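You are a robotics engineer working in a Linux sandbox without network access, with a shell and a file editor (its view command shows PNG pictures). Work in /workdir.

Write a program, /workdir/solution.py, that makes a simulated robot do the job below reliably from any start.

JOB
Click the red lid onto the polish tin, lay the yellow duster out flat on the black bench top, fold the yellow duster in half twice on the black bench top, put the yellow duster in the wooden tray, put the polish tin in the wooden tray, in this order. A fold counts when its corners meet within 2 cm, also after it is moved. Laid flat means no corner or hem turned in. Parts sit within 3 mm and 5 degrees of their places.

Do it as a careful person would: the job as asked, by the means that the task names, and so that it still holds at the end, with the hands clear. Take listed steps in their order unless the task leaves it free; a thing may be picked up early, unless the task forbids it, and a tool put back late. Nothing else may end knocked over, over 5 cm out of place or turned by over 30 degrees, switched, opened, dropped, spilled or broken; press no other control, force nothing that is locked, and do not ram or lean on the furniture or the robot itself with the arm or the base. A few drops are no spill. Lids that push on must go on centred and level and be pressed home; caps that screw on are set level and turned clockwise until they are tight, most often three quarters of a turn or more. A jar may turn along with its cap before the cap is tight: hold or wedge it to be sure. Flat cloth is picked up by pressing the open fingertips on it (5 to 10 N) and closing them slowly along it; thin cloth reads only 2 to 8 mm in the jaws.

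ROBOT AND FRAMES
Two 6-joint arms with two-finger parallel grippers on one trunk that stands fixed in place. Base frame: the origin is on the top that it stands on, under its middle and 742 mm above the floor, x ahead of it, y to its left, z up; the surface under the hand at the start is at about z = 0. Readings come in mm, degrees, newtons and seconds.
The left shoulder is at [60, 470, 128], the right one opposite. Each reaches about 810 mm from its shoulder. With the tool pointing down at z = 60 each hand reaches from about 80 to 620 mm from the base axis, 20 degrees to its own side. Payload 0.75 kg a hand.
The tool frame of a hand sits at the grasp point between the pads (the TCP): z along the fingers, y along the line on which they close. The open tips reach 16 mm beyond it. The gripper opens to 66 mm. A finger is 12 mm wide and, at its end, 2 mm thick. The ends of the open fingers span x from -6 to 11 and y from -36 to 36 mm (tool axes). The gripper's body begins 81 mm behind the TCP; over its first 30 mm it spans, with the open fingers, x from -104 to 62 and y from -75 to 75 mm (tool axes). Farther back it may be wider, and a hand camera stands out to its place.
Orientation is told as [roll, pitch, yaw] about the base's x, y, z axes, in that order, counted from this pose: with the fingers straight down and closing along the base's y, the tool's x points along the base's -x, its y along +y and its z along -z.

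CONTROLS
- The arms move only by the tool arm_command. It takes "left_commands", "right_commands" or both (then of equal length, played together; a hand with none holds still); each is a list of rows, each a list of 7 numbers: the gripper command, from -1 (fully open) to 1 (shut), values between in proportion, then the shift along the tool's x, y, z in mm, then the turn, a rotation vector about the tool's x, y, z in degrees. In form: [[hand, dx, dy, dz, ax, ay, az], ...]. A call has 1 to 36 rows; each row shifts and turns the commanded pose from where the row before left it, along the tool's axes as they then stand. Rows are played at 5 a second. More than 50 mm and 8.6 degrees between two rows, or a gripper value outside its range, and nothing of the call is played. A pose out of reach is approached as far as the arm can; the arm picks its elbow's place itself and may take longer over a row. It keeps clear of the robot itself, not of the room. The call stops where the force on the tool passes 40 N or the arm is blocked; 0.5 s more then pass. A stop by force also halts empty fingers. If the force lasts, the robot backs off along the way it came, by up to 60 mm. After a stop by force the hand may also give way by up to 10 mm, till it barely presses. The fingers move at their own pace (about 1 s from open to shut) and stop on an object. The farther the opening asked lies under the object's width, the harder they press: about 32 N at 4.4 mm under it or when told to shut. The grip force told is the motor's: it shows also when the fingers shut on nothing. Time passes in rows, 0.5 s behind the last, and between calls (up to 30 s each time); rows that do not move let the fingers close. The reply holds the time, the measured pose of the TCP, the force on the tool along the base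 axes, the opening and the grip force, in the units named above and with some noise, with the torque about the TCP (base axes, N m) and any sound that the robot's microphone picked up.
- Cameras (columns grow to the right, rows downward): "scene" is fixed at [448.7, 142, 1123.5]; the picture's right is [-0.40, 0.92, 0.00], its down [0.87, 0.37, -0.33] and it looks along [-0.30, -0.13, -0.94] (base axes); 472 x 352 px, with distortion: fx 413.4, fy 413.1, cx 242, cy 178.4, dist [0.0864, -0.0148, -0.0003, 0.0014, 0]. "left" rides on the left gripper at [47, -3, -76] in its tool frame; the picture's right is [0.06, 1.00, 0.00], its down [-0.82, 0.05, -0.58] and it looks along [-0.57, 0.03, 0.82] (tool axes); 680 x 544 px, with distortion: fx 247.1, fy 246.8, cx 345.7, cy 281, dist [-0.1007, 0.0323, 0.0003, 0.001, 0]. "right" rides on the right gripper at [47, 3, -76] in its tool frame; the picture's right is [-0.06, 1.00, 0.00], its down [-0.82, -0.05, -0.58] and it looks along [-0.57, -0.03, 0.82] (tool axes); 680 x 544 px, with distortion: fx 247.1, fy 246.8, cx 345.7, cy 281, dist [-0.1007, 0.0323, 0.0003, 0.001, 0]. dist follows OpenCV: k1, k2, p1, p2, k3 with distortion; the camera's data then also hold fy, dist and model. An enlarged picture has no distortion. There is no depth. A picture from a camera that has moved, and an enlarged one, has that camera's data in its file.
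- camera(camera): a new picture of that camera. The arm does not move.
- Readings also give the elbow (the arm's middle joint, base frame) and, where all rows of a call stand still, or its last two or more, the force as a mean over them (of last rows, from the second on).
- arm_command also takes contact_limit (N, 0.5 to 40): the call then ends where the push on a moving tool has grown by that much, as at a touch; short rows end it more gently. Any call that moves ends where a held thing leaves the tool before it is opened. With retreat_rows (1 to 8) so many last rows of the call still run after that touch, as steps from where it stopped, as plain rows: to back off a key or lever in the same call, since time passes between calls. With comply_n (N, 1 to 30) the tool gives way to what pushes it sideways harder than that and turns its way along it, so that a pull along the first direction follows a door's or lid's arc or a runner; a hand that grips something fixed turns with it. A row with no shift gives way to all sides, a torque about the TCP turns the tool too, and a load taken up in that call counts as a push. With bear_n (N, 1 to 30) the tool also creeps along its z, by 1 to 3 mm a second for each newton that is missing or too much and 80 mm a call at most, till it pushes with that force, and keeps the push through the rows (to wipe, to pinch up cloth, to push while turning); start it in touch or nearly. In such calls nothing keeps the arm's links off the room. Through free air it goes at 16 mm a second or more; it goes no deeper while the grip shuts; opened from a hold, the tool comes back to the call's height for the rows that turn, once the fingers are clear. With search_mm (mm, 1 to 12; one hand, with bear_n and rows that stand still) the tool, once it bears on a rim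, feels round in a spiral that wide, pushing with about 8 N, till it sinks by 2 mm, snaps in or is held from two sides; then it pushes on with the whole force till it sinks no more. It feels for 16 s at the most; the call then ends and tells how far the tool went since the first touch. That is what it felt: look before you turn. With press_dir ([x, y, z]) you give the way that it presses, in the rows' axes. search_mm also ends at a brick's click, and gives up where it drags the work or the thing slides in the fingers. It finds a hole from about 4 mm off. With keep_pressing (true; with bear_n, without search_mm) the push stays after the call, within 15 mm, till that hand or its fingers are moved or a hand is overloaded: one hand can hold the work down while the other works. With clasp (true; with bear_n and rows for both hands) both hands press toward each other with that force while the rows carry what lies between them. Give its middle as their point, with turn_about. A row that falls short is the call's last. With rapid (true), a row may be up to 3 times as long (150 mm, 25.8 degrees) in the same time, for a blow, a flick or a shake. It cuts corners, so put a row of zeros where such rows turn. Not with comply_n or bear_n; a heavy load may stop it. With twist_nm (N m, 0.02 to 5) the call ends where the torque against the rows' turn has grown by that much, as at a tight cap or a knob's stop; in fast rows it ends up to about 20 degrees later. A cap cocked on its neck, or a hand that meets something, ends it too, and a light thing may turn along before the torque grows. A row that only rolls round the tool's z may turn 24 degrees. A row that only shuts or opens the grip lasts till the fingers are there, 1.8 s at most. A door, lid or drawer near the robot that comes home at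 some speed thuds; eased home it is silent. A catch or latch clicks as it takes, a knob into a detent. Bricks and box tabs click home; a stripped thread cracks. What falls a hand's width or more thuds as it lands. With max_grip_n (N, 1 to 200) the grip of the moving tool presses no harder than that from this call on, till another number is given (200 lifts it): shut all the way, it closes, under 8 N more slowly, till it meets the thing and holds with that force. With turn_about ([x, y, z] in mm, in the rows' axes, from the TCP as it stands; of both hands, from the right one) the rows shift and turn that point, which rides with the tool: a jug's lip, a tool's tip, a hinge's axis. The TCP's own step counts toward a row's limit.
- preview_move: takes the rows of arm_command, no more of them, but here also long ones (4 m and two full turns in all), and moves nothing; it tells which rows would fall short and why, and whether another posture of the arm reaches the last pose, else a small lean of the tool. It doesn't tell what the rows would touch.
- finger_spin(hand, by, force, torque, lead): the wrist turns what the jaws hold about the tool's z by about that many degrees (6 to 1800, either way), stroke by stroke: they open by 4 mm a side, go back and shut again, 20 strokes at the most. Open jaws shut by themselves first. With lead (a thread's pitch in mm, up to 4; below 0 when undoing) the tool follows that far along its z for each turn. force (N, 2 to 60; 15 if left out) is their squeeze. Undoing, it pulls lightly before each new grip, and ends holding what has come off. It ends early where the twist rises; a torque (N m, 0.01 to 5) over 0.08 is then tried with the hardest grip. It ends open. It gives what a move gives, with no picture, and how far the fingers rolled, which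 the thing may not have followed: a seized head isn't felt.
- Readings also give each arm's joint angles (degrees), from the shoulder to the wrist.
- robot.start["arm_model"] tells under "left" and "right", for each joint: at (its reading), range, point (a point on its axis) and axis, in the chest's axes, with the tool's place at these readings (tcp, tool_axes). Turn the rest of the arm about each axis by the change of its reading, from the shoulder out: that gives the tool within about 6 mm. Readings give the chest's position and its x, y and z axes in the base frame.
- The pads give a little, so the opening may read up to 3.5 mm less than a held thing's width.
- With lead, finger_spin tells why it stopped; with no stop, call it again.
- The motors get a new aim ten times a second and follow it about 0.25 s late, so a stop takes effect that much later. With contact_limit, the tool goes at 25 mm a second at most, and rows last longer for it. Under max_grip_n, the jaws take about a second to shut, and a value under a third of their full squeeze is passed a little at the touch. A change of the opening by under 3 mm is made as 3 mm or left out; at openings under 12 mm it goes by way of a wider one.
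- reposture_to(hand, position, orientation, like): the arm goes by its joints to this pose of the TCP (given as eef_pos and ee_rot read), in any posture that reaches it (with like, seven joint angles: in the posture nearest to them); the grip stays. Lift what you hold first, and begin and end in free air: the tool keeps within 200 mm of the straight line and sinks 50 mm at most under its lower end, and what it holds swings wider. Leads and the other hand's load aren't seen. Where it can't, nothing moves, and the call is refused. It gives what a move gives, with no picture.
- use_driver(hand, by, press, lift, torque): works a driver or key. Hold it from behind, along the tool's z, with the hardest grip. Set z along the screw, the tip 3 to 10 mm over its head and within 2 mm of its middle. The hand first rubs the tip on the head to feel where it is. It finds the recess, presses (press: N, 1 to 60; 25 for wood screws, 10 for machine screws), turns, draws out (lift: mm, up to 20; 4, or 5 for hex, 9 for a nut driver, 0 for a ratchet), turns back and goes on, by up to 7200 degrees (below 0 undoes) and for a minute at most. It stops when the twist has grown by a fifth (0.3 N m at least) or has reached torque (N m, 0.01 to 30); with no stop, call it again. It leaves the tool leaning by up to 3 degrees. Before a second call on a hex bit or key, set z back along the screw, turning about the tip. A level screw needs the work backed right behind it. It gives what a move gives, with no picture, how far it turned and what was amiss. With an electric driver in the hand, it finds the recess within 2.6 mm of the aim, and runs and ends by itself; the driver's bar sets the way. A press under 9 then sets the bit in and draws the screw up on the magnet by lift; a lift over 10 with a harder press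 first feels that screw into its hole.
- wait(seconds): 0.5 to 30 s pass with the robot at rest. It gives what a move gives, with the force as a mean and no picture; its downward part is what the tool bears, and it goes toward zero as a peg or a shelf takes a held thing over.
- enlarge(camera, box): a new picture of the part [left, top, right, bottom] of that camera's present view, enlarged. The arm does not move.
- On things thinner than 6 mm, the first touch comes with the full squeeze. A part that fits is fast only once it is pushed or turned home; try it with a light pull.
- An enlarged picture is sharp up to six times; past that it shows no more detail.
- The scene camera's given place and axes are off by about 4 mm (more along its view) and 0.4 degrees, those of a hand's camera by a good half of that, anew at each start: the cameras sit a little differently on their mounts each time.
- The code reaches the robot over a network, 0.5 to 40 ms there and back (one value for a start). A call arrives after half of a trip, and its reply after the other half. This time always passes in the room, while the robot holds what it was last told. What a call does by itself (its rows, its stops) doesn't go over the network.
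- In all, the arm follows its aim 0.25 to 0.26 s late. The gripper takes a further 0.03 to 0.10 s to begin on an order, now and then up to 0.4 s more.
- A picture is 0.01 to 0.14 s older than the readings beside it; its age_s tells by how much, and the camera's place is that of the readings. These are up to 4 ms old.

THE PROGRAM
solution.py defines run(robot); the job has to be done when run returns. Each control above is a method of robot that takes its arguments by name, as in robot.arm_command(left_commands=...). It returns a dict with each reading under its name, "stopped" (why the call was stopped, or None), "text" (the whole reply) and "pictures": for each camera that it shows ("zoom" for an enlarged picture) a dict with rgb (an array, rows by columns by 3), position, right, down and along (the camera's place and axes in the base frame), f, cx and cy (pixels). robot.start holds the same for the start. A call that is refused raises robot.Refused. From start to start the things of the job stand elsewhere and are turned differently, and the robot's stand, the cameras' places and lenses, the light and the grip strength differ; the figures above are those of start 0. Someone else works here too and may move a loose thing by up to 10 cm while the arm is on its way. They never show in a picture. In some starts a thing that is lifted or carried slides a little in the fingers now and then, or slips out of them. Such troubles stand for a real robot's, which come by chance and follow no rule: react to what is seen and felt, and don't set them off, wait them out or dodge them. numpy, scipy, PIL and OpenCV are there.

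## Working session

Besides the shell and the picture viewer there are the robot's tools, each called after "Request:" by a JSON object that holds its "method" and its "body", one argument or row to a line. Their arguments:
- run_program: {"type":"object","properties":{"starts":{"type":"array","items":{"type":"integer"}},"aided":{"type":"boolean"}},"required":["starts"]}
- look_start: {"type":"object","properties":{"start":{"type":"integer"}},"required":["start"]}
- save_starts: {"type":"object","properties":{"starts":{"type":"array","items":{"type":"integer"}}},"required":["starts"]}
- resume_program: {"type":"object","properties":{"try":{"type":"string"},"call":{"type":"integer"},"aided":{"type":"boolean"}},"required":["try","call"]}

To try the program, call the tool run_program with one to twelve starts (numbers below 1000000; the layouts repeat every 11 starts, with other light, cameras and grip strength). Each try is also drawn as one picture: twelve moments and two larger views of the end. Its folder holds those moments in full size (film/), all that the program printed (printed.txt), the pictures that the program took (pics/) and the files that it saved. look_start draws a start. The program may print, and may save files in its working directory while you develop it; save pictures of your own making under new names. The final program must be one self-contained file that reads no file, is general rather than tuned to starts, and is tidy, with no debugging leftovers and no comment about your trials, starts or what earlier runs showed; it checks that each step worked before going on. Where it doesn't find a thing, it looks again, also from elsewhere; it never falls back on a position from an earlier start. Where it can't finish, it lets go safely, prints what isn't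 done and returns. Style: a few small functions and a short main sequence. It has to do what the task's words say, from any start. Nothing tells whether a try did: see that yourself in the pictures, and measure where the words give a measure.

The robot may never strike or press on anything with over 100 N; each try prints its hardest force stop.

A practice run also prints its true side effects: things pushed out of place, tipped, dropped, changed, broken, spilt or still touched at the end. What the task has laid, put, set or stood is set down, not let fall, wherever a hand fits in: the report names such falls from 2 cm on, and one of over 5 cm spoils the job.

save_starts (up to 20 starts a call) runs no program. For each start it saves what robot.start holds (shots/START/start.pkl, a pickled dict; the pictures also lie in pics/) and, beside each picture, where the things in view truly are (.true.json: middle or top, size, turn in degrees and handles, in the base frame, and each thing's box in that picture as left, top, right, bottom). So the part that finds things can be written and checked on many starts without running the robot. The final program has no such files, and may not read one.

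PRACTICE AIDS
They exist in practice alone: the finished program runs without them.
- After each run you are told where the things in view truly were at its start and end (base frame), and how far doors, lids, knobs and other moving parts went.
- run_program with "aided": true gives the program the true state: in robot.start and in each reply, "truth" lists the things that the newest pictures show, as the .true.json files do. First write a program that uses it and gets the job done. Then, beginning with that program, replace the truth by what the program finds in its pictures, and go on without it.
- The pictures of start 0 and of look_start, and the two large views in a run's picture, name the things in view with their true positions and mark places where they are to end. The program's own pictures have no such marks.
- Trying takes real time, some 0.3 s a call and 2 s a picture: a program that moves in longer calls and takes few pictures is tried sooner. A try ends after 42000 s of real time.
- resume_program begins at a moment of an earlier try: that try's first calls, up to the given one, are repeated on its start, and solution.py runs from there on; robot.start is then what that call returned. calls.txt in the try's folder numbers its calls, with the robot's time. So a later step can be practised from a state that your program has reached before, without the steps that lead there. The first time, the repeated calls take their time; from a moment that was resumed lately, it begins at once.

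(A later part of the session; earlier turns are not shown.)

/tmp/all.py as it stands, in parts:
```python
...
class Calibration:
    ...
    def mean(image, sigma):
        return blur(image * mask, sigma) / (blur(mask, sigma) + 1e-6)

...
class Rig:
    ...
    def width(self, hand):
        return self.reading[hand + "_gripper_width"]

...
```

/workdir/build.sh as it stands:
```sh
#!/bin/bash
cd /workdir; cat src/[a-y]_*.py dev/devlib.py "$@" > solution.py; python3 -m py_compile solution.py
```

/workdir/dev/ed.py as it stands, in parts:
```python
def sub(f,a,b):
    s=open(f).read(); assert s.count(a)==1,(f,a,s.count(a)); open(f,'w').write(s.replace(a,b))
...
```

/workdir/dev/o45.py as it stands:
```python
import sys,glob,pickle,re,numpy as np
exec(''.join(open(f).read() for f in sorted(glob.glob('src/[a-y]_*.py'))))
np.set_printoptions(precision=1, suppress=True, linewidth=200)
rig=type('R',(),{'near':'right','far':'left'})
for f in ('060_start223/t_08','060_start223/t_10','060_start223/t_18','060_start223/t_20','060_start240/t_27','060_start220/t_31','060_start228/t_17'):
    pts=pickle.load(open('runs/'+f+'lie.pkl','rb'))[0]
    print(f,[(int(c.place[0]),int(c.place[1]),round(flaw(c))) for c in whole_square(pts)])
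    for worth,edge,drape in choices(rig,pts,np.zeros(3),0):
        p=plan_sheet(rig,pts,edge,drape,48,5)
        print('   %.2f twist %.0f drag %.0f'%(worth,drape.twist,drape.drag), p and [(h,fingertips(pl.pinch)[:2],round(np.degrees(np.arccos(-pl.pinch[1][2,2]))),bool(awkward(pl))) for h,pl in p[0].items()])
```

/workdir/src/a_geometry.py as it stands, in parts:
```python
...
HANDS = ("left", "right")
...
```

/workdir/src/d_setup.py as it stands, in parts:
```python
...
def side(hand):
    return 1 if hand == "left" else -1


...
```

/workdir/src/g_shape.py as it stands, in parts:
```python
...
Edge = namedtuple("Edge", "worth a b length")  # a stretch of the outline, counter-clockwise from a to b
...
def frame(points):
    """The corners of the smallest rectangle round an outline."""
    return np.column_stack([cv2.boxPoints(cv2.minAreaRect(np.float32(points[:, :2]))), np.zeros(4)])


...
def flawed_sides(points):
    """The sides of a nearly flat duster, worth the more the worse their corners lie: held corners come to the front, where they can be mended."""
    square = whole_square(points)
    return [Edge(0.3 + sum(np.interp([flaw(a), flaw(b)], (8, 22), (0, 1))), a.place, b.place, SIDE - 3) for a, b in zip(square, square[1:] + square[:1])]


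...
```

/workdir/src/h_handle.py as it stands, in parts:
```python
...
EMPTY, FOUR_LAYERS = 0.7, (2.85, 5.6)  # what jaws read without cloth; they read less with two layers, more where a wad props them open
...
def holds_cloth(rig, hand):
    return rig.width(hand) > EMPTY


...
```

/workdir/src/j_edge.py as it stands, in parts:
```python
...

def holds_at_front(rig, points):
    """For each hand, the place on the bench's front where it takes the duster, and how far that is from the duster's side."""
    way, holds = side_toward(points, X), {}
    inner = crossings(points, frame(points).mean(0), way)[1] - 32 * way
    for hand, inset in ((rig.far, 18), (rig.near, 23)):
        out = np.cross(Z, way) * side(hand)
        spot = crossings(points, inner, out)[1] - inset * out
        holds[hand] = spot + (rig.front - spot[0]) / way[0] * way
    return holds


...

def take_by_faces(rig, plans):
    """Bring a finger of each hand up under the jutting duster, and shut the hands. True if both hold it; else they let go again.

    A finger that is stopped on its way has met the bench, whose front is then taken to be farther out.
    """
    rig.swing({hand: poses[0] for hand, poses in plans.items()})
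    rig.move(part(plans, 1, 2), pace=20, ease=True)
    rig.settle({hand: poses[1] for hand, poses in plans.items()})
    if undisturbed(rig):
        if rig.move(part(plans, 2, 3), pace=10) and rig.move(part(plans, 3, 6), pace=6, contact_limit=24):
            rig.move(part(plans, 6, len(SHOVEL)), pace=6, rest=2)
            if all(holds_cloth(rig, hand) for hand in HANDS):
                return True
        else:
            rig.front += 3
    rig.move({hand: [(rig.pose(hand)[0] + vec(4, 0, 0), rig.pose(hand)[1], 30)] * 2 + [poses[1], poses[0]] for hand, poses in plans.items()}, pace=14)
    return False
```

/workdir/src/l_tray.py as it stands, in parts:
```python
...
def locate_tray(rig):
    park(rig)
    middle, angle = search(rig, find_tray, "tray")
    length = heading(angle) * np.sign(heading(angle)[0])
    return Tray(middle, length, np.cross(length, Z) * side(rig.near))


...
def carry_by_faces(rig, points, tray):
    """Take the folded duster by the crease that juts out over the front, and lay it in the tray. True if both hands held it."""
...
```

```bash
cd /workdir; cat src/k_fold.py src/l_tray.py src/m_main.py; cat dev/full.py dev/e34.py
```

```text
# ---------------------------------------------------------------- folding the duster

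# The way of the fingertips that lay one end of the strip on the other: the share of the way, how high, and the hands' tilt.
ARC = (0.12, 46, 30), (0.32, 104, 16), (0.52, 140, 4), (0.68, 126, -8), (0.84, 88, -18), (0.96, 34, -18), (1, 13, -18)


def fold(rig, ends, insets, way, crease, drag, pinch, lean=0, stretch=0, tilt=0):
    """Pinch the cloth's middle line near both ends (far hand first), lift it so that the halves hang together, and lay them along a way.

    The crease comes to lie at the given place, once the loose ends have been drawn straight over a length `drag`.
    """
    line = unit(ends[1] - ends[0])
    ahead = np.cross(line, Z) * np.sign(np.cross(line, Z) @ (way + 0.5 * X))
    drape = Drape(sum(ends) / 2, ahead, wrap(bearing(way) - bearing(ahead)), crease - (SIDE / 2 + drag) * way, SIDE / 2, drag)
    spots = {rig.far: ends[0] + insets[0] * line, rig.near: ends[1] - insets[1] * line}
    plans = {hand: first(plan_hand(hand, drape._replace(tilt=share * tilt), spot, bearing(ahead), yaw, pinch.opening, stretch, lean=lean)
                         for share in (1, 0.5, 0) for yaw in yaws_for(hand, spot, bearing(ahead))) for hand, spot in spots.items()}
    return all(plans.values()) and lift_and_lay(rig, plans, pinch)


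def fold_once(rig, points, wider):
    """Fold the flat duster into a strip whose crease faces the tray."""
    s, pairs = side(rig.near), by_hand(rig, squared(points))
    middle, line = sum(pairs.values()).mean(0) / 2, unit(pairs[rig.near].mean(0) - pairs[rig.far].mean(0))
    return fold(rig, crossings(points, middle, line), (9, 9), -s * Y, vec(BACK + SIDE / 2, 13 * s, 0), 50, Pinch(47 + wider, 10), tilt=28)


def fold_again(rig, points, wider):
    """Fold the strip into a square whose new crease faces the robot. The middle line stands square on the strip's open edge."""
    s, (a, b) = side(rig.near), by_hand(rig, corners(points))[rig.near]
    line = unit(np.cross(a - b, Z)) * np.sign(np.cross(a - b, Z)[1] * s)
    ends = crossings(points, (a + b) / 2 - SIDE / 4 * line, line)
    return fold(rig, ends, (10, 14), -X, vec(170, 68 * s, 0), 165, Pinch(46 + wider, 21, 28, layers=(FOUR_LAYERS[0], np.inf)), lean=30, stretch=-4, tilt=12)


def turn_over(rig, points, wider):
    """Take the strip's front end by its faces and lay it on the rear end. True if both hands held it."""
    points = bring_to_front(rig, points, X, SIDE - wider / 2)
    if points is None:
        return False
    way, holds = side_toward(points, X), holds_at_front(rig, points)

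    def course(hold, tilt, steepest):
        start, rear = hold + 7 * X, crossings(points, hold - 100 * way, way)[0]
        end = rear + (SIDE + 7 - (start - rear) @ way) * way + 4 * side(rig.near) * Y
        arc = [Station(start + share * (end - start) + z * Z, way, max(angle, steepest)) for share, z, angle in ARC]
        return shovelling(hold, tilt) + arc + letting_go(arc[-1])

    plans = first(plan_courses({hand: course(hold, tilt, steepest) for hand, hold in holds.items()}, len(SHOVEL) + 2)
                  for tilt in (45, 40, 35) for steepest in (-18, -12, -6))
    if not (plans and take_by_faces(rig, plans)):
        return False
    follow(rig, part(plans, len(SHOVEL), -len(RELEASE)), 16)
    rig.settle({hand: poses[-len(RELEASE) - 1] for hand, poses in plans.items()}, 2.5, 1)
    rig.move(part(plans, -len(RELEASE)), pace=12)
    return True


def is_strip(points, slack=0):
    return is_folded(points, SIDE, SIDE / 2, slack)


def is_packet(points, slack=0):
    return is_folded(points, SIDE / 2, SIDE / 2, slack)


def fold_twice(rig, points):
    """Make both folds, trying again where the hands have left the duster as it was. Its outline, or None if a fold went wrong."""
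    for step, before, after in ((fold_once, is_flat, is_strip), (turn_over if rig.front else fold_again, is_strip, is_packet)):
        for wider in (0, 4, 8, 2):
            step(rig, points, wider)
            points = survey(rig, 6)
            if not before(points, 12):
                break
        if not after(points):
            return None
    return points


def unfold(rig):
    """Undo the folds, the last one first, by lifting the top layer by its hem. How often the duster was lifted."""
    lifts = 0
    for wider in (0, 3, 6):
        points = survey(rig, 6)
        points += FLOOR * Z * (points[:, 1].mean() * side(rig.far) > 60)
        hem, pinch = X if cover(points) < 0.31 else side(rig.near) * Y, Pinch(48 + wider, 10)
        found = cover(points) < 0.8 and first(plan_sheet(rig, points, edge, drape, pinch.opening, 12)
                                              for _, edge, drape in choices(rig, points, np.zeros(3), 0)[:12] if drape.facing @ hem > 0.8)
        if not found:
            break
        lifts += lift_and_lay(rig, found[0], pinch)
    return lifts


# ---------------------------------------------------------------- the tray

FLOOR, INNER = 6.0, vec(153, 113)  # the height of the tray's floor, and half its inner length and width
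Tray = namedtuple("Tray", "middle length across")  # `length` points ahead, `across` away from where the duster is folded
Berth = namedtuple("Berth", "middle way run_up")  # where the duster is laid, along which way, and how much earlier it touches down
SCOOP, BITE = Pinch(52, 9, 14, layers=FOUR_LAYERS, gap=20), 36.0  # the folded duster is held so far from its last crease
# The way of the fingertips that hold it, on the bench and then in the tray: how far ahead, how high, the hands' tilt, the share of the run-up.
ASCENT = (SCOOP.opening / 2, 7, 6, 0), (0, 45, 6, 0), (-14, 110, 6, 0), (-20, 170, 10, 0)
DESCENT = (-169, 166, 20, 1), (-169, 142, 20, 1), (-139, 118, 20, 1), (-109, 103, 20, 1), (-73, 76, 16, 0.5), (-36, 41, 10, 0), (-12, 18, 6, 0), (0, 12, 3, 0)
LEAVING = (12, 12, 0, 0), (25, 12, 0, 0), (28, 30, 0, 0), (28, 90, 0, 0)


def locate_tray(rig):
    park(rig)
    middle, angle = search(rig, find_tray, "tray")
    length = heading(angle) * np.sign(heading(angle)[0])
    return Tray(middle, length, np.cross(length, Z) * side(rig.near))


def room_in(tray, points):
    """How far the outermost of the points lies inside the tray's walls."""
    return (INNER - np.abs((points - tray.middle) @ np.column_stack([tray.length, tray.across]))).min()


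def plan_carrier(hand, hold, middle, crease, berth, lean):
    """The poses in which a hand gathers up its end of the crease, rises, lays the duster in a berth and leaves; None if it cannot."""
    end = berth.middle + turn(wrap(bearing(berth.way) - bearing(crease)) * Z) @ (hold - middle)
    poses = [reaching(hand, place + (ahead - share * berth.run_up) * way + z * Z, yaw, (yaw,), (lean,), None, tilt * np.cross(Z, way))
             for place, way, course in ((hold, crease, ASCENT), (end, berth.way, DESCENT + LEAVING))
             for yaw in [bearing(way) + 90 * side(hand)] for ahead, z, tilt, share in course]
    if not all(poses) or min(norm((backed(pose, TOOL)[0] - SHOULDER[hand])[:2]) for pose in poses) < 105:
        return None
    return Plan(poses[0], poses[1:len(ASCENT) + 1], poses[len(ASCENT) + 1:-4], [(*pose, width) for pose, width in zip(poses[-4:], (30, 56, 56, 56))])


def plan_carry(rig, points, crease, berths, deeper):
    """The poses in which both hands take the folded duster by its last crease to one of the berths, leaning as evenly as they can."""
    holds, middle = {}, frame(points).mean(0)
    for hand, inset in ((rig.far, 16 + deeper / 4), (rig.near, 23 + deeper / 2)):
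        out = np.cross(crease, Z) * side(hand)
        edge = crossings(points, crossings(points, middle, crease)[1] - 32 * crease, out)[1]
        holds[hand] = crossings(points, edge - 35 * out, crease)[1] + (35 - inset) * out - (BITE + deeper) * crease
    plans = ({hand: plan_carrier(hand, holds[hand], middle, crease, berth, lean if hand == rig.near else 62 + deeper / 2 - lean) for hand in HANDS}
             for lean in range(32, 52, 3) for berth in berths)
    return first(plan for plan in plans if all(plan.values()))


def berths_in(rig, tray):
    """Berths that leave one end of the tray free. Where the tray stands far back, the loose ends are drawn in over its front rim."""
    places = ((50, 36), (60, 30)) if tray.middle[0] < 110 else ((20, 0), (-20, 0))
    return [Berth(at(tray.middle + along * tray.length - aside * tray.across, FLOOR), turn(angle * side(rig.near) * Z) @ -tray.length, run_up)
            for along, run_up in places for aside, angle in ((0, 0), (10, 0), (5, 6), (20, 0), (13, 6), (0, -6), (6, 12))]


def lane_beside(rig, tray):
    """The y at which the folded duster lies at the bench's front: as far toward the tray as leaves room between them."""
    square = [vec(rig.front + LIP - behind, aside, 0) for behind in range(0, 157, 26) for aside in (-78, 78)]
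    return next(y for y in np.arange(30, -400, -5) * side(rig.far) if max(room_in(tray, point + y * Y) for point in square) < -22)


# The way of the fingertips that hold the crease: how far ahead of where they take it, or short of where they leave it, how high, and their tilt.
HOIST = (-5, 50, 32), (-40, 120, 14), (-70, 176, 0)
LOWER = (160, 172, -10), (160, 148, -10), (135, 124, -13), (105, 103, -16), (70, 76, -18), (34, 41, -20), (12, 20, -20), (0, 13, -20)


def places_in(rig, tray):
    """Places for the folded duster that leave one end of the tray free and the hands clear of the other, each with the way it is laid."""
    ways = sorted(product((-38, -22, 22, 34), (1, -1)), key=lambda way: abs(tray.middle[0] + way[0] - 180) + 50 * (way[0] * way[1] > 30) - 8 * way[1])
    return [(at(tray.middle + along * tray.length - aside * tray.across, FLOOR), sign * turn(angle * side(rig.near) * Z) @ tray.length)
            for aside, angle in ((0, 0), (12, 0), (5, 7), (5, -7), (20, 0), (5, 13), (5, -13)) for along, sign in ways]


def carry_by_faces(rig, points, tray):
    """Take the folded duster by the crease that juts out over the front, and lay it in the tray. True if both hands held it."""
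    facing, middle, holds = side_toward(points, X), frame(points).mean(0), holds_at_front(rig, points)

    def course(hold, place, way, tilt, share):
        ahead, aside = np.array([facing, np.cross(Z, facing)]) @ (hold + 7 * X - middle)
        end = place + ahead * way + aside * np.cross(Z, way) * np.sign(way[0])
        up = [Station(hold + vec(beyond, 0, z), X, angle) for beyond, z, angle in HOIST]
        down = [Station(end - short * way + z * Z, -way, share * angle) for short, z, angle in LOWER]
        return shovelling(hold, tilt) + up + down + letting_go(down[-1])

    hung = len(SHOVEL) + len(HOIST)
    plans = first(plan_courses({hand: course(hold, *place, tilt, share) for hand, hold in holds.items()}, hung)
                  for tilt, share in ((45, 1), (45, 0.5), (38, 0.7), (35, 0.2)) for place in places_in(rig, tray))
    if not (plans and take_by_faces(rig, plans)):
        return False
    follow(rig, part(plans, len(SHOVEL), hung + 1), 28, rest=3)
    follow(rig, part(plans, hung + 1, -len(RELEASE)), 24)
    rig.move(part(plans, -len(RELEASE)), pace=12)
    return True


def put_in_tray(rig, points):
    """Lay the folded duster into the tray with both hands. True if it lies there, still folded."""
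    crease = side_toward(points, X if rig.front else -X)
    length = norm(np.subtract(*crossings(points, frame(points).mean(0), crease)))
    for attempt in range(7):
        tray, middle, crease = locate_tray(rig), frame(points).mean(0), side_toward(points, crease)
        if room_in(tray, points) > -3:
            return True
        if room_in(tray, middle) > 30:
            slide(rig, rig.far, at(middle, FLOOR), at(tray.middle + 22 * tray.length, FLOOR))
        elif rig.front:
            if (jutting := bring_to_front(rig, points, crease, length, lane_beside(rig, tray))) is not None:
                carry_by_faces(rig, jutting, locate_tray(rig))
        elif plans := plan_carry(rig, points, crease, berths_in(rig, tray), 4 * (attempt % 3)):
            lift_and_lay(rig, plans, SCOOP, middle)
        else:
            slide(rig, rig.near, middle, vec(250, 70 * side(rig.near), 0))
        points = survey(rig, 10)
        if not is_packet(points, 6):
            break
    return False


def pack_tin(rig):
    """Stand the tin in the free end of the tray; the near hand first passes it to where the far one can reach it."""
    for _ in range(8):
        tray, tin, points = locate_tray(rig), find_tin(rig), survey(rig, 10)
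        if room_in(tray, tin) > 22:
            return
        if norm((tin - SHOULDER[rig.far])[:2]) < 565:
            places = [tray.middle + along * tray.length + across * tray.across for along in (-108, 108) for across in (-45, 0, 45)]
            move_tin(rig, rig.far, tin, at(min(places, key=lambda place: depth(points, place)), FLOOR), 44)
        else:
            move_tin(rig, rig.near, tin, vec(260, 25 * side(rig.near), 0), 12)
    raise Trouble("the tin is not in the tray")


# ---------------------------------------------------------------- the job

def pack_duster(rig):
    """Lay the duster out, fold it twice and put it in the tray, beginning anew wherever the folds are spoilt."""
    clear_bench(rig)
    lifts = 0
    while True:
        packet = fold_twice(rig, lay_out(rig, lifts))
        if packet is not None and put_in_tray(rig, packet):
            return
        lifts = unfold(rig)


def give_up(rig):
    """Bring whatever is held down to the bench, and let go of it."""
    for hand in HANDS:
        point, rot = rig.pose(hand)
        if rig.opening[hand] == 0 and holds_cloth(rig, hand):
            rig.move({hand: [(at(point, TIP + 3), rot)]}, pace=8, contact_limit=8)
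            rig.grip([hand], WIDEST)


STEPS = (("the lid is not on the tin", close_tin),
         ("the duster is not folded and in the tray", pack_duster),
         ("the tin is not in the tray", pack_tin))


def run(robot):
    rig, left = Rig(robot), list(STEPS)
    try:
        get_ready(rig)
        while left:
            left[0][1](rig)
            left.pop(0)
    except (Trouble, robot.Refused) as trouble:
        print(f"Stopped, as {trouble}:", "; ".join(name for name, _ in left))
        give_up(rig)
    park(rig)
CAP = 1e9
for name in 'put_lid_on press_lid move_tin fetch draw_out fold_once fold_again turn_over carry_by_faces take_by_faces slide put_in_tray bring_over unfold lay_out'.split(): told(name)
@hooked('survey')
def _(old, rig, *a):
    if not a and rig.reading['time_s'] > CAP: raise Trouble('time is up')
    return old(rig, *a)
@hooked('plan_sheet')
def _(old, rig, points, edge, drape, *a):
    out = old(rig, points, edge, drape, *a)
    if out: log(f"> sheet {'-x' if drape.drag == 70 else '+x' if drape.drag < 50 else '*x'} twist {drape.twist:.0f} length {edge.length:.0f} worth {edge.worth:.2f}")
    return out
@hooked('undisturbed')
def _(old, rig):
    out = old(rig)
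    if not out: log('   DISTURBED', now(rig))
    return out
@hooked('locate_tray')
def _(old, rig):
    t = old(rig); log('   tray', t.middle, round(bearing(t.length)), (truth(rig, 'wooden tray') or {}).get('centre')); return t
@hooked('find_tin')
def _(old, rig):
    t = old(rig); log('   tin', now(rig), t, (truth(rig, 'polish tin lid') or {}).get('centre')); return t
@hooked('follow')
def _(old, rig, paths, pace, rest=0):
    old(rig, paths, pace, rest)
    if rest and norm(np.subtract(*[p[-1][0] for p in paths.values()])) < 400: keep(f'{N[0]:02d}hang', rig.look(rig.near)); dust(rig, f'hang w={[rig.width(h) for h in HANDS]}')
@hooked('press_and_shut')
def _(old, rig, draws, pinch):
    old(rig, draws, pinch)
    if pinch.layers[0]: log('   shut', now(rig), pinch.opening, {h: rig.width(h) for h in draws})
@hooked('nudge', Rig)
def _(old, rig, paths, **k):
    old(rig, paths, **k)
    if k.get('bear_n') == 5 and 'keep_pressing' not in k: log('   slid, off by', *[rig.pose(h)[0] - p[-1][0] for h, p in paths.items()])
@hooked('tug')
def _(old, rig, pulls):
    log(f'> tug {now(rig)}', *[f"{h} pull at {fingertips(p)[:2]} way {w[:2]} lean {np.degrees(np.arccos(-p[1][2, 2])):.0f};" for h, (p, w) in pulls.items()]); old(rig, pulls)
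@hooked('survey')
def _(old, rig, *a):
    points = old(rig, *a)
    if cover(points) > 0.88: log('   flaws', [(int(c.place[0]), int(c.place[1]), round(c.short), bool(c.sharp)) for c in whole_square(points)])
    return points
@hooked('find_front')
def _(old, rig):
    out = old(rig); log('   front', out); return out
@hooked('plan_courses')
def _(old, courses, k):
    out = old(courses, k)
    if out: log('   plan', {h: (c[0].tilt, c[-5].tilt, [round(np.degrees(np.arcsin(abs(out[h][i][1][:, 2] @ np.cross(c[i].way, Z))))) for i in (0, -1)], c[4].tip, c[-5].tip, round(bearing(c[-1].way))) for h, c in courses.items()})
    return out
S = dict(k=0)
@hooked('part')
def _(old, plans, start, stop=None):
    S['k'] = (start, stop) if not isinstance(plans['left'][0], Station) else 0; return old(plans, start, stop)
@hooked('move', Rig)
def _(old, rig, paths, *a, **k):
    tag, S['k'] = S['k'], 0; out = old(rig, paths, *a, **k)
    names = {(6, 9): 'shut', (9, -3): 'down', (13, -3): 'down'}
    if tag in names:
        goal = [np.round(fingertips(p[-1][:2]), 1).tolist() for p in (paths[h] for h in HANDS)]
        if 'truth' in rig.reading: keep(f'{N[0]:02d}{names[tag]}', rig.look_at(at(rig.pose('left')[0] + rig.pose('right')[0], 0) / 2, 170)); rig.look('scene')
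        dust(rig, f"{names[tag]} {now(rig)} goal {goal} tips {[np.round(fingertips(rig.pose(h)), 1).tolist() for h in HANDS]} w={[rig.width(h) for h in HANDS]}")
    return out
@hooked('iron')
def _(old, rig, pulls):
    log(f'> iron {now(rig)}', *[f"{h} pull at {fingertips(p)[:2]} way {w[:2]} lean {np.degrees(np.arccos(-p[1][2, 2])):.0f};" for h, (p, w) in pulls.items()]); old(rig, pulls)
CAP = 900
```

```bash
cd /workdir; for r in runs/059_* runs/060_* runs/058_*; do [ -f $r/printed.txt ] && { echo "$r: $(grep -E 'shut.*goal' $r/printed.txt | sed -E 's/.*(w=\[[^]]*\]).*/\1/' | tr '\n' ' ')"; }; done; cat dev/ed.py; cat dev/brief.sh
```

```text
runs/059_start210: 
runs/060_start220: 
runs/060_start221: 
runs/060_start222: 
runs/060_start223: 
runs/060_start224: 
runs/060_start225: 
runs/060_start226: 
runs/060_start227: 
runs/060_start228: 
runs/060_start229: 
runs/060_start230: 
runs/060_start240: 
runs/058_start210: 
def sub(f,a,b):
    s=open(f).read(); assert s.count(a)==1,(f,a,s.count(a)); open(f,'w').write(s.replace(a,b))
def cut(f,a,b,new):
    s=open(f).read(); i=s.index(a); j=s.index(b,i) if b else len(s); open(f,'w').write(s[:i]+new+s[j:])
#!/bin/bash
for d in "$@"; do echo "== $d"; grep -h "LIE\|flaws\|> sheet\|> tug\|> iron\|> draw\|> fetch\|> fold\|> unfold\|> turn\|> carry\|^< take\|> slide\|STOP\|DISTURB\|> rub\|> bring" runs/$d/log.txt | sed -e 's/   duster LIE/L/' -e 's/sides=.*frame/frame/' -e 's/\[\[.*\]\] //' -e 's/ worth.*//' -e 's/ Pinch.*//' -e 's/ pull at.*//' -e 's/cover=//' -e 's/   flaws //' -e 's/True/T/g' -e 's/False/F/g' -e 's/, /,/g' -e 's/\(> [a-z_]*\) t=[0-9]*/\1/' | cut -c1-120 | awk '{printf "%s%s", ($1=="L"?"\n":" | "), $0}' | cut -c1-250; echo; done
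```

```bash
cd /workdir; cat src/c_rig.py src/d_setup.py src/f_tin.py
```

```text
# ---------------------------------------------------------------- the robot

def row(a, b, opening):
    """The row of an arm command that leads from pose a to pose b."""
    return [round(float(v), 4) for v in (1 - 2 * opening / WIDEST, *a[1].T @ (b[0] - a[0]), *turn_between(a[1], b[1]))]


class Rig:
    """The two arms and three cameras, moved and read in true coordinates."""

    PLAY = vec(0.33, 0.46, 0.42, 0.15, 0.12, 0.25)  # how far friction keeps each joint behind its command

    def __init__(self, robot):
        self.robot, self.reading, self.calibration = robot, dict(robot.start), Calibration()
        self.command, self.heard = {hand: self.joints(hand) for hand in HANDS}, ""
        self.opening = {hand: WIDEST if self.width(hand) > 60 else 0.0 for hand in HANDS}
        self.scene = self.tagged("scene", robot.start["pictures"].get("scene") or robot.camera(camera="scene")["pictures"]["scene"])

    def read_pose(self, hand):
        rot = Rotation.from_euler("xyz", self.reading[hand + "_ee_rot"], degrees=True).as_matrix() @ FINGERS_DOWN
        return vec(*self.reading[hand + "_eef_pos"]), rot

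    def joints(self, hand):
        roll = self.reading[hand + "_joint angles"][4] * (-1 if hand == "left" else 1)
        return inverse(hand, *self.read_pose(hand), roll)

    def pose(self, hand):
        return self.calibration.true_pose(hand, self.joints(hand))

    def width(self, hand):
        return self.reading[hand + "_gripper_width"]

    def tagged(self, camera, picture):
        point, rot = (np.zeros(3), np.eye(3)) if camera == "scene" else self.read_pose(camera)
        mount = rot.T @ (picture["position"] - point), rot.T @ camera_axes(picture)
        joints = None if camera == "scene" else self.joints(camera)
        return self.calibration.correct({**picture, "camera": camera, "mount": mount, "joints": joints})

    def look(self, camera):
        reply = self.robot.camera(camera=camera)
        self.reading.update(reply)
        picture = self.tagged(camera, reply["pictures"][camera])
        if camera == "scene":
            self.scene = picture
        return picture

    def look_at(self, middle, half):
        """The scene camera's enlarged picture of a square of the bench."""
        scene = self.calibration.correct(self.scene)
        pixels = project(scene, [middle + half * heading(angle) for angle in range(0, 360, 45)])
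        size = vec(*scene["rgb"].shape[1::-1])
        low = np.clip(pixels.min(0), 0, size - 24)
        box = [int(v) for v in (*low, *np.clip(pixels.max(0), low + 24, size))]
        return self.tagged("scene", self.robot.enlarge(camera="scene", box=box)["pictures"]["zoom"])

    def play(self, tracks, rest=0, **options):
        """Send each hand along its track of (joint angles, opening), one entry a row. True if nothing stopped it."""
        rows, ends = {}, {}
        for hand, track in tracks.items():
            before, rows[hand] = self.joints(hand), []
            lag, pose = self.command[hand] - before, forward(hand, self.command[hand])
            for q, opening in track:
                lag, before = np.clip(lag + 5 * wrap(q - before), -self.PLAY, self.PLAY), q
                last, pose = pose, forward(hand, q + lag)
                rows[hand].append(row(last, pose, opening))
            rows[hand] += [row(pose, pose, track[-1][1])] * rest
            ends[hand], self.opening[hand] = before + lag, track[-1][1]
        finished = self.send(rows, **options)
        for hand in tracks:
            lag = np.clip(wrap(ends[hand] - self.joints(hand)), -self.PLAY, self.PLAY)
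            self.command[hand] = self.joints(hand) + lag * finished
        return finished

    def send(self, rows, **options):
        steps = np.concatenate(list(rows.values()))
        if norm(steps[:, 1:4]).max() > 49.5 or norm(steps[:, 4:]).max() > 8.5:
            options["rapid"] = True
        for first in range(0, len(next(iter(rows.values()))), 36):
            self.reading.update(self.robot.arm_command(**{hand + "_commands": r[first:first + 36] for hand, r in rows.items()}, **options))
            self.heard += " ".join(line for line in self.reading["text"].splitlines() if line.startswith("heard"))
            if self.reading["stopped"]:
                return False
        return True

    def move(self, paths, pace=45.0, ease=False, rest=0, **options):
        """Move hands together in straight lines through their poses, at `pace` mm a row. A third entry sets the opening."""
        now = {hand: (*self.pose(hand), self.opening[hand]) for hand in paths}
        tracks = {hand: [(self.joints(hand), None)] for hand in paths}
        for goals in zip(*paths.values()):
            goals = {hand: (*goal, now[hand][2])[:3] for hand, goal in zip(paths, goals)}
            twist = {hand: turn_between(now[hand][1], goals[hand][1]) for hand in paths}
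            length = max(max(norm(goals[hand][0] - now[hand][0]) / pace, norm(twist[hand]) / max(pace / 4, 6)) for hand in paths)
            shares = np.linspace(0, 1, int(np.ceil(length * (1.3 if ease else 1) + 1e-6)) + 1)[1:]
            for share in shares - np.sin(2 * np.pi * shares) / 10 if ease else shares:
                for hand, (point, rot, _) in now.items():
                    pose = point + share * (goals[hand][0] - point), rot @ turn(share * twist[hand])
                    tracks[hand].append((self.calibration.joints_for(hand, *pose, tracks[hand][-1][0][3]), goals[hand][2]))
            now = goals
        return self.play({hand: track[1:] for hand, track in tracks.items()}, rest, **options)

    def swing(self, goals, pace=70.0, rest=0):
        """Move hands together to their poses by turning each joint evenly, for long ways through free air."""
        starts = {hand: self.joints(hand) for hand in goals}
        ends = {hand: self.calibration.joints_for(hand, *goal[:2]) for hand, goal in goals.items()}
        length = 1.0
        for hand in goals:
            poses = [forward(hand, q) for q in np.linspace(starts[hand], ends[hand], 9)]
            for (a, rot_a), (b, rot_b) in zip(poses, poses[1:]):
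                length = max(length, 8 * norm(b - a) / pace, 32 * norm(turn_between(rot_a, rot_b)) / pace)
        shares = np.linspace(0, 1, int(np.ceil(length)) + 2)[1:]
        shares -= np.sin(2 * np.pi * shares) / 16
        return self.play({hand: [(starts[hand] + share * (ends[hand] - starts[hand]), (*goal, self.opening[hand])[2]) for share in shares]
                          for hand, goal in goals.items()}, rest)

    def settle(self, goals, within=2.0, tries=3):
        """Correct the hands' poses till they are within so many mm of their goals. True if they are."""
        for left in range(tries, -1, -1):
            off = {hand: [goal] for hand, goal in goals.items() if norm(self.pose(hand)[0] - goal[0]) > within}
            if not off or not left:
                return not off
            self.move(off)

    def nudge(self, paths, **options):
        """Move hands by the steps between their poses, one a row: for hands that press on something and lag their command."""
        rows = {}
        for hand, path in paths.items():
            read = [forward(hand, self.calibration.joints_for(hand, *pose[:2], self.joints(hand)[3])) for pose in path]
            openings = [(*pose, self.opening[hand])[2] for pose in path[1:]]
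            rows[hand], self.opening[hand] = [row(*step) for step in zip(read, read[1:], openings)], openings[-1]
        self.send(rows, **options)
        self.command.update({hand: self.joints(hand) for hand in paths})

    def grip(self, hands, opening, rows=1, **options):
        """Set the fingers' opening and stand still for so many rows."""
        self.opening.update({hand: opening for hand in hands})
        self.send({hand: [[1 - 2 * opening / WIDEST] + [0] * 6] * rows for hand in hands}, **options)

    def lift(self, hands, way=24):
        """Take hands that have been pressing straight up."""
        self.nudge({hand: [raised(self.pose(hand), z) for z in np.linspace(0, way, 4)] for hand in hands})


# ---------------------------------------------------------------- getting ready

def side(hand):
    return 1 if hand == "left" else -1


def parked(hand):
    return vec(280, 490 * side(hand), 220), aim(0), WIDEST


def rise(rig, height=130.0):
    """Bring hands that are low straight up."""
    low = {hand: [(at(point, height), rot)] for hand in HANDS for point, rot in [rig.pose(hand)] if point[2] < height - 30}
    for hand, [(point, rot)] in low.items():
        if not reachable(hand, point, rot):
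            low[hand] = [(point - 50 * heading(outward(hand, point)), rot)]
    if low:
        rig.move(low)


def park(rig, rest=0):
    rise(rig)
    away = {hand: parked(hand) for hand in HANDS if norm(rig.pose(hand)[0] - parked(hand)[0]) > 20 or rig.opening[hand] < WIDEST}
    if away:
        rig.swing(away, rest=rest)


def tour(rig):
    """Pictures of the free part of the bench, from many postures and with all cameras."""
    s = side(rig.near)
    stops = {rig.near: [(300, 320, 230, 0, 0, 0), (260, 220, 150, -70, 0, 0), (290, 80, 150, -60, 0, 0), (260, 60, 280, 0, 25, 0),
                        (210, 130, 160, 0, 45, 0), (230, 170, 170, 30, 35, 70), (240, 200, 150, 70, 0, 0), (280, 260, 200, 20, -20, 20)],
             rig.far: [(270, -60, 250, 0, 10, 0), (260, 0, 150, -60, 0, 0), (250, 20, 170, -20, 35, -50), (250, 130, 150, 0, 40, 0),
                       (250, 60, 280, 20, 35, 0), (250, 20, 150, 60, 10, 0), (290, -20, 190, 30, 30, 50)]}
    pictures = [rig.look_at(vec(x, y * s, 0), 130) for x, y in ((250, 30), (250, 250), (120, 150))]
    for hand in stops:
        for x, y, z, yaw, tilt, toward in stops[hand]:
            point = vec(x, y * s, z)
            rig.swing({hand: (point, aim(outward(hand, point) - s * yaw, tilt, outward(hand, point) - s * toward))}, rest=2)
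            pictures.append(rig.look(hand))
        rig.swing({hand: parked(hand)})
    return pictures


def calibrate(rig):
    pictures = []
    for _ in range(2):
        pictures += tour(rig)
        rig.calibration, shared = fit_calibration(pictures, vec(220, 130 * side(rig.near)))
        if min(shared.values()) > 100:
            return
    raise Trouble("the cameras do not agree on where the bench is")


def get_ready(rig):
    """The duster is worked on beside the tray: the hand on that side is the near one, the hand on the tray's side the far one."""
    park(rig, rest=2)
    tray, _ = search(rig, find_tray, "tray")
    rig.near, rig.far = HANDS if tray[1] < 0 else HANDS[::-1]
    park(rig)
    calibrate(rig)
    rig.front = find_front(rig)


# ---------------------------------------------------------------- the tin

def facing(hand, point):
    return aim(outward(hand, point))


def sight(rig, hand, thing, place=None):
    """Hover over a round thing till the hand's camera has it right below. The middle of its top."""
    for _ in range(6):
        if place is None:
            park(rig)
            place = search(rig, lambda picture: find_round(picture, thing), thing.name)[0]
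        hover = at(place, thing.top + 60), facing(hand, place), WIDEST
        if norm(rig.pose(hand)[0] - hover[0]) > 90 or norm((rig.pose(hand)[0] - place)[:2]) > 20:
            rise(rig)
            rig.swing({hand: (at(place, 130), *hover[1:])})
        rig.move({hand: [hover]}, pace=25, ease=True, rest=2)
        found = find_round(rig.look(hand), thing, 0.1, 0.6)
        if found and norm(found[0] - place) < 15:
            return found[0]
        place = found and found[0]
    raise Trouble(f"the {thing.name} cannot be made out from above")


def holds_round(rig, hand):
    return 50 < rig.width(hand) < 61


def take(rig, hand, thing, height, place=None):
    """Close the fingers round a thing, their tips at this height. The middle of its top."""
    for _ in range(4):
        place = sight(rig, hand, thing, place)
        above, down = [tipped(at(place, z), facing(hand, place)) for z in (thing.top + 8, height)]
        rig.move({hand: [above]}, pace=20, ease=True)
        rig.settle({hand: above}, 1.5, 5)
        rig.move({hand: [down]}, pace=8)
        if rig.settle({hand: down}, 2.5, 2):
            rig.grip([hand], 0)
            if holds_round(rig, hand):
                return place
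            rig.grip([hand], WIDEST)
    raise Trouble(f"the {thing.name} cannot be grasped")


def carry(rig, hand, goal):
    """Lift what the hand holds to the height of a pose, and take it over there. True if it is still held."""
    point, rot = rig.pose(hand)
    rig.move({hand: [(at(point, goal[0][2]), rot)]}, pace=15)
    if holds_round(rig, hand):
        rig.move({hand: [goal]}, pace=30, rest=2)
    return holds_round(rig, hand)


def set_down(rig, hand, spot, height):
    """Carry what the hand holds with the fingertips at `height`, lower them to a spot and let go."""
    if carry(rig, hand, tipped(at(spot, height), aim(0))):
        rig.move({hand: [tipped(spot, aim(0))]}, pace=8, ease=True)
        rig.grip([hand], WIDEST)


def lid_in_hand(rig, hand, picture, held):
    """The middle of the held lid's top in the tool's axes, starting from a guess."""
    point, rot = rig.pose(hand)
    top = (point + rot @ held)[2]
    found = find_round(picture, LID._replace(low=top - 11.5, top=top), least=0.5)
    if found is None:
        return held
    return rot.T @ (picture["position"] + (found[0] - picture["position"]) * HELD_LID_RADIUS / found[1] - point)


def seat_lid(rig, hand, tin, held):
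    """Lower the held lid onto the tin. True if it went over the neck rather than landing on the rim."""
    rot = facing(hand, tin)
    high, over, entering, down = [(at(tin, top) - rot @ held, rot) for top in (64, 53, 46.5, 41.5)]
    rig.move({hand: [high, over]}, pace=18)
    rig.settle({hand: over}, 0.9, 8)
    rig.move({hand: [entering]}, pace=3)
    rig.move({hand: [down]}, pace=3)
    return holds_round(rig, hand) and rig.pose(hand)[0][2] < down[0][2] + 2.1


def lay_lid_aside(rig, hand, tin):
    """Put the held lid on the bench beside the tin."""
    set_down(rig, hand, at(tin + 110 * unit(at(vec(260, 300 * side(hand), 0) - tin, 0)), 2), 55)


def put_lid_on(rig, hand, miss):
    """Take the lid and set it on the tin; where that fails, try again so far off the middle. True if it sits there."""
    tin = sight(rig, hand, TIN)
    lid = take(rig, hand, LID, 3.0)
    point, rot = rig.pose(hand)
    held = rot.T @ (lid - point) * vec(1, 0, 1)
    offsets = [0 * miss, miss, -miss]
    carry(rig, hand, tipped(at(tin + 90 * unit(at(lid - tin, 0)), 14), facing(hand, tin)))
    for _ in range(6):
        if not offsets or not carry(rig, hand, tipped(at(tin + 56 * heading(outward(hand, tin)), 62), facing(hand, tin))):
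            break
        picture = rig.look(hand)
        found = find_round(picture, TIN)
        expected, tin = tin, (found or search(rig, lambda view: find_round(view, TIN), TIN.name))[0]
        if found and norm(tin - expected) < 8 and seat_lid(rig, hand, tin + offsets.pop(0), lid_in_hand(rig, hand, picture, held)):
            rig.grip([hand], WIDEST)
            return True
    if holds_round(rig, hand):
        lay_lid_aside(rig, hand, tin)
    return False


def clicked(rig):
    return "snap" in rig.heard or "click" in rig.heard


def press_lid(rig, hand):
    """Press on the middle of the lid with the shut fingers, unless it sits askew. True if it clicked."""
    lid = sight(rig, hand, CLOSED_TIN, at(rig.pose(hand)[0], CLOSED_TIN.top))
    over = *tipped(lid + 6 * Z, facing(hand, lid)), 0.0
    rig.move({hand: [(*raised(over, 15), 0.0)]}, pace=10, rest=2)
    rig.settle({hand: over}, 2)
    for force in (5, 14, 22, 30):
        rig.grip([hand], 0, 5, bear_n=force)
        if clicked(rig) or fingertips(rig.pose(hand))[2] > lid[2] + 5.5:
            break
    rig.lift([hand], 60)
    return clicked(rig)


def close_tin(rig):
    hand, rig.heard = rig.near, ""
    for attempt in range(6):
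        if put_lid_on(rig, hand, 1.6 * heading(67 * attempt)):
            if press_lid(rig, hand) or press_lid(rig, hand):
                return
            lay_lid_aside(rig, hand, take(rig, hand, LOOSE_LID, 35.0, at(rig.pose(hand)[0], LOOSE_LID.top)))
    raise Trouble("the lid has not clicked")


def find_tin(rig):
    park(rig)
    return search(rig, lambda picture: find_round(picture, CLOSED_TIN), CLOSED_TIN.name)[0]


def move_tin(rig, hand, place, goal, lift):
    """Stand the closed tin at a goal, lifting it by so much on the way."""
    take(rig, hand, CLOSED_TIN, 16.0, place)
    set_down(rig, hand, goal + 15 * Z, 16 + lift)


def clear_bench(rig):
    """Stand the tin out of the duster's way."""
    for _ in range(5):
        tin = find_tin(rig)
        if tin[1] * side(rig.near) > 490:
            return
        move_tin(rig, rig.near, tin, vec(280, 540 * side(rig.near), 0), 12)
    raise Trouble("the tin is still in the duster's way")
```

```bash
cd /workdir; for r in runs/059_* runs/060_* runs/058_*; do [ -f $r/log.txt ] && { echo "$r: $(grep -E 'shut.*goal' $r/log.txt | sed -E 's/.*(w=\[[^]]*\]).*/\1/' | tr '\n' ' ')"; }; done; cat dev/devlib.py
```

```text
runs/059_start210: 
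runs/060_start220: w=[2.1, 2.6] w=[3.7, 13.2] 
runs/060_start221: w=[2.3, 2.3] w=[9.9, 7.2] 
runs/060_start222: w=[2.2, 2.4] w=[3.5, 5.1] 
runs/060_start223: 
runs/060_start224: w=[2.5, 2.3] w=[3.4, 5.0] 
runs/060_start225: w=[9.6, 2.6] w=[4.1, 9.2] 
runs/060_start226: w=[2.3, 2.5] w=[3.3, 5.0] 
runs/060_start227: 
runs/060_start228: w=[2.0, 2.7] w=[3.6, 10.4] 
runs/060_start229: w=[2.6, 2.4] w=[3.5, 4.6] 
runs/060_start230: w=[4.7, 2.3] w=[0.0, 0.0] w=[0.0, 0.0] w=[0.0, 0.0] w=[0.0, 0.0] w=[0.0, 0.0] w=[0.0, 0.0] w=[0.0, 0.0] 
runs/060_start240: 
runs/058_start210: 


import pickle, time, os, json, glob
np.set_printoptions(precision=1, suppress=True, linewidth=200)
T0 = time.time(); N = [0]
def log(*a):
    with open('log.txt', 'a') as f: print(*a, file=f)
def start_no(): return int(os.getcwd().split('start')[-1].split('_')[0])
def run_no(): return int(os.getcwd().split('/')[-1][:3]) if 'runs' in os.getcwd() else 0
def now(rig): return f"t={rig.reading['time_s']:.0f}"
def truth(rig, name):
    return ([x for x in rig.reading.get('truth', []) if x['name'] == name and ('centre' in x or 'bench' in name)] + [None])[0]
def true_corners(rig):
    d = truth(rig, 'yellow duster'); return None if d is None else np.array(d['own_corners'])
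def dust(rig, tag=''):
    d = truth(rig, 'yellow duster')
    if d is None: return log('   duster', tag)
    C = np.array(d['own_corners']); D = norm(C[:, None] - C); pairs = min(max(D[0, 1], D[2, 3]), max(D[0, 3], D[1, 2]))
    log('   duster', tag, np.int32(C).tolist(), 'open', d['lies_open'], 'top', d['top_z'], f'pairs {pairs:.0f} all {D.max():.0f} xy {norm(C[:, None, :2] - C[:, :2]).max():.0f}')
def show(rig, tag, hands=HANDS):
    for h in hands:
        p, R = rig.pose(h)
        log(f"   {tag} {now(rig)} {h} tip={fingertips((p, R))} z={np.round(R[:,2],2).tolist()} F={rig.reading[h+'_ft_force']} w={rig.width(h)} q={rig.joints(h)} {rig.reading['stopped'] or ''}")
def keep(name, pic):
    pickle.dump(pic, open(f'k_{name}.pkl', 'wb')); cv2.imwrite(f'k_{name}.png', pic['rgb'][..., ::-1]); return pic
def hooked(name, owner=None):
    def wrapper(f):
        if owner: old = getattr(owner, name); setattr(owner, name, lambda *a, **k: f(old, *a, **k))
        else: old = globals()[name]; globals()[name] = lambda *a, **k: f(old, *a, **k)
    return wrapper
def told(name):
    @hooked(name)
    def _(old, rig, *a, **k):
        log(f'> {name} {now(rig)}', *[x if not isinstance(x, np.ndarray) or x.size < 4 else '.' for x in a if not isinstance(x, (dict, list, Tray))]); out = old(rig, *a, **k)
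        if isinstance(out, (bool, np.bool_)): log(f'< {name} {out}')
        return out
@hooked('look_at', Rig)
def _(old, rig, *a): rig.last = old(rig, *a); return rig.last
@hooked('send', Rig)
def _(old, rig, rows, **k):
    ok = old(rig, rows, **k)
    if not ok: log('   STOP', now(rig), rig.reading['stopped'], {h: (fingertips(rig.pose(h)), rig.reading[h + '_ft_force']) for h in rows})
    return ok
@hooked('survey')
def _(old, rig, *a):
    points = old(rig, *a); N[0] += 1; keep(f'{N[0]:02d}lie', rig.last); q = corners(points)
    if 'truth' in rig.reading: rig.look('scene')
    dust(rig, f"LIE {N[0]} {now(rig)} cover={cover(points):.3f} sides={sides(q)} frame={sides(frame(points))[:2]}")
    pickle.dump((points, truth(rig, 'yellow duster'), rig.calibration.values), open(f't_{N[0]:02d}lie.pkl', 'wb')); return points
@hooked('pinch_up')
def _(old, rig, poses, pinch, *a):
    out = old(rig, poses, pinch, *a)
    log(f'   pinch {now(rig)} {tuple(pinch)} {out}', *[f"{h} at {fingertips(p)[:2]} closing {bearing(p[1][:, 1]):.0f} lean {np.degrees(np.arccos(-p[1][2, 2])):.0f} w={rig.width(h)}" for h, p in poses.items()]); return out
@hooked('calibrate')
def _(old, rig):
    old(rig); pickle.dump((None, rig.calibration.values), open('cal.pkl', 'wb'))
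def begin(robot):
    rig = Rig(robot); rig.near, rig.far = HANDS if start_no() % 11 == 7 else HANDS[::-1]; calibrate(rig); return rig
```

```bash
cd /workdir; cat > /tmp/ed1.py <<'EOF'
import sys; sys.path.insert(0,'dev')
from ed import *
sub('src/g_shape.py','[Edge(0.3 + sum(','[Edge(0.5 + sum(')
f='src/j_edge.py'
sub(f,'''def holds_at_front(rig, points):
    """For each hand, the place on the bench's front where it takes the duster, and how far that is from the duster's side."""''',
'''def holds_at_front(rig, points, deeper=0):
    """For each hand, the place on the bench's front where it takes the duster."""''')
sub(f,'((rig.far, 18), (rig.near, 23))','((rig.far, 18), (rig.near, 23 + deeper))')
sub(f,'def take_by_faces(rig, plans):','def take_by_faces(rig, plans, thickest=np.inf):')
sub(f,'''    A finger that is stopped on its way has met the bench, whose front is then taken to be farther out.
''','''    Jaws that read more than `thickest` are propped open by a stiff crease, and would lose the inner layers.
    A finger that is stopped on its way has met the bench, whose front is then taken to be farther out.
''')
sub(f,'if all(holds_cloth(rig, hand) for hand in HANDS):\n                return True','if all(EMPTY < rig.width(hand) < thickest for hand in HANDS):\n                return True')
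f='src/l_tray.py'
sub(f,'def carry_by_faces(rig, points, tray):','def carry_by_faces(rig, points, tray, attempt):')
sub(f,'frame(points).mean(0), holds_at_front(rig, points)','frame(points).mean(0), holds_at_front(rig, points, (0, 14, -6)[attempt % 3])')
sub(f,'if not (plans and take_by_faces(rig, plans)):','if not (plans and take_by_faces(rig, plans, 7.5 + attempt ** 2 / 2)):')
sub(f,'carry_by_faces(rig, jutting, locate_tray(rig))','carry_by_faces(rig, jutting, locate_tray(rig), attempt)')
EOF
python3 /tmp/ed1.py; python3 dev/o45.py 2>&1 | head -40; for n in 0 1 3 7 10; do timeout 500 python3 dev/fake.py $n 2>&1 | tail -3 & done; wait
```

```text
060_start223/t_08 [(390, 10, 8), (77, 33, 0), (54, -279, 22), (367, -302, 6)]
   1.48 twist 94 drag 104 None
   0.53 twist -86 drag 104 [('left', array([102.4,  18.4]), 8, False), ('right', array([356.3, -16.1]), 16, False)]
   0.53 twist 4 drag 104 [('left', array([363.2, -24.1]), 18, False), ('right', array([ 345.4, -265.5]), 18, False)]
   0.44 twist 4 drag 70 [('left', array([96.2,  3.9]), 10, False), ('right', array([  87.5, -251.2]), 14, False)]
   0.44 twist -86 drag 70 None
   0.16 twist 94 drag 70 [('left', array([359.5, -19.9]), 0, False), ('right', array([102.4,  18.4]), 8, False)]
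060_start223/t_10 [(387, -6, 1), (73, 1, 21), (65, -312, 0), (378, -320, 6)]
   1.46 twist -89 drag 104 [('left', array([102.2, -31.8]), 4, False), ('right', array([357.3, -30.2]), 14, False)]
   0.50 twist 91 drag 104 None
   0.50 twist 1 drag 104 [('left', array([363.3, -36.5]), 14, False), ('right', array([ 354.8, -282.3]), 18, False)]
   0.44 twist 91 drag 70 [('left', array([360.7, -33.8]), 2, False), ('right', array([104.7, -26.7]), 14, False)]
   0.44 twist 1 drag 70 [('left', array([ 99.7, -32.5]), 18, False), ('right', array([  90.1, -284.3]), 12, False)]
   0.15 twist -89 drag 70 None
060_start223/t_18 [(388, -25, 5), (75, -2, 0), (51, -315, 22), (365, -338, 5)]
   1.49 twist 94 drag 104 None
   0.50 twist -86 drag 104 [('left', array([102.2, -14.2]), 2, False), ('right', array([354.3, -47.9]), 16, False)]
   0.50 twist 4 drag 104 [('left', array([360.4, -55. ]), 14, False), ('right', array([ 346.1, -301.7]), 18, False)]
   0.45 twist 4 drag 70 [('left', array([102.2, -14.2]), 2, False), ('right', array([  82.6, -285.6]), 16, False)]
   0.45 twist -86 drag 70 None
   0.15 twist 94 drag 70 [('left', array([358.7, -53.1]), 6, False), ('right', array([102.2, -14.2]), 2, False)]
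060_start223/t_20 [(392, -13, 1), (78, 3, 46), (61, -309, 1), (374, -327, 7)]
   1.50 twist -87 drag 104 [('left', array([135.1, -36.1]), 14, False), ('right', array([363.8, -37.8]), 12, False)]
   0.50 twist 93 drag 104 None
   0.50 twist 3 drag 104 [('left', array([369.6, -44.3]), 16, False), ('right', array([ 352.7, -289. ]), 18, False)]
   0.45 twist 93 drag 70 [('left', array([367.1, -41.5]), 4, False), ('right', array([119.9, -44. ]), 0, False)]
   0.45 twist 3 drag 70 [('left', array([131.9, -39. ]), 0, False), ('right', array([  87.8, -282.9]), 12, False)]
   0.15 twist -87 drag 70 None
060_start240/t_27 [(379, -333, 13), (379, -19, 10), (65, -20, 7), (65, -334, 33)]
   1.76 twist -92 drag 104 [('left', array([ 91.8, -57.3]), 4, False), ('right', array([334.7, -48.5]), 20, False)]
   1.24 twist -2 drag 104 [('left', array([344.6, -58.8]), 24, False), ('right', array([ 353.4, -291.6]), 18, False)]
   1.16 twist -90 drag 104 [('left', array([ 97. , -47.5]), 10, False), ('right', array([337.2, -50.5]), 10, False)]
   1.04 twist 1 drag 104 [('left', array([356.9, -79.5]), 26, False), ('right', array([ 357.5, -288. ]), 32, False)]
   1.03 twist 90 drag 104 None
   0.80 twist 93 drag 104 None
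   0.74 twist -2 drag 104 [('left', array([344.2, -58.8]), 16, False), ('right', array([ 355. , -289.9]), 26, False)]
   0.53 twist 88 drag 70 [('left', array([340.1, -53.6]), 4, False), ('right', array([ 97.9, -45.2]), 18, False)]
   0.46 twist -87 drag 104 [('left', array([ 91.2, -57.8]), 2, False), ('right', array([335.8, -50.2]), 18, False)]
   0.38 twist -1 drag 70 [('left', array([ 91.8, -57.3]), 4, False), ('right', array([  93.9, -282.3]), 0, False)]
   0.35 twist 90 drag 70 [('left', array([340.3, -53.6]), 4, False), ('right', array([ 72.6, -60.4]), 10, False)]
time 245 calls 140 left 4
time 256 calls 140 left 4
time 253 calls 140 left 4
time 255 calls 140 left 4
t 207.4 right TRUNK [ 37.8 135.9 190.9] 26
t 207.4 right TRUNK [ 14.8 149.  191.1] 38
time 257 calls 140 left 4
```

```bash
cd /workdir; echo "CAP = 1100" > dev/e34.py; ./build.sh dev/full.py dev/e34.py; cp -r src old/src_063
```

```text
(no output)
```

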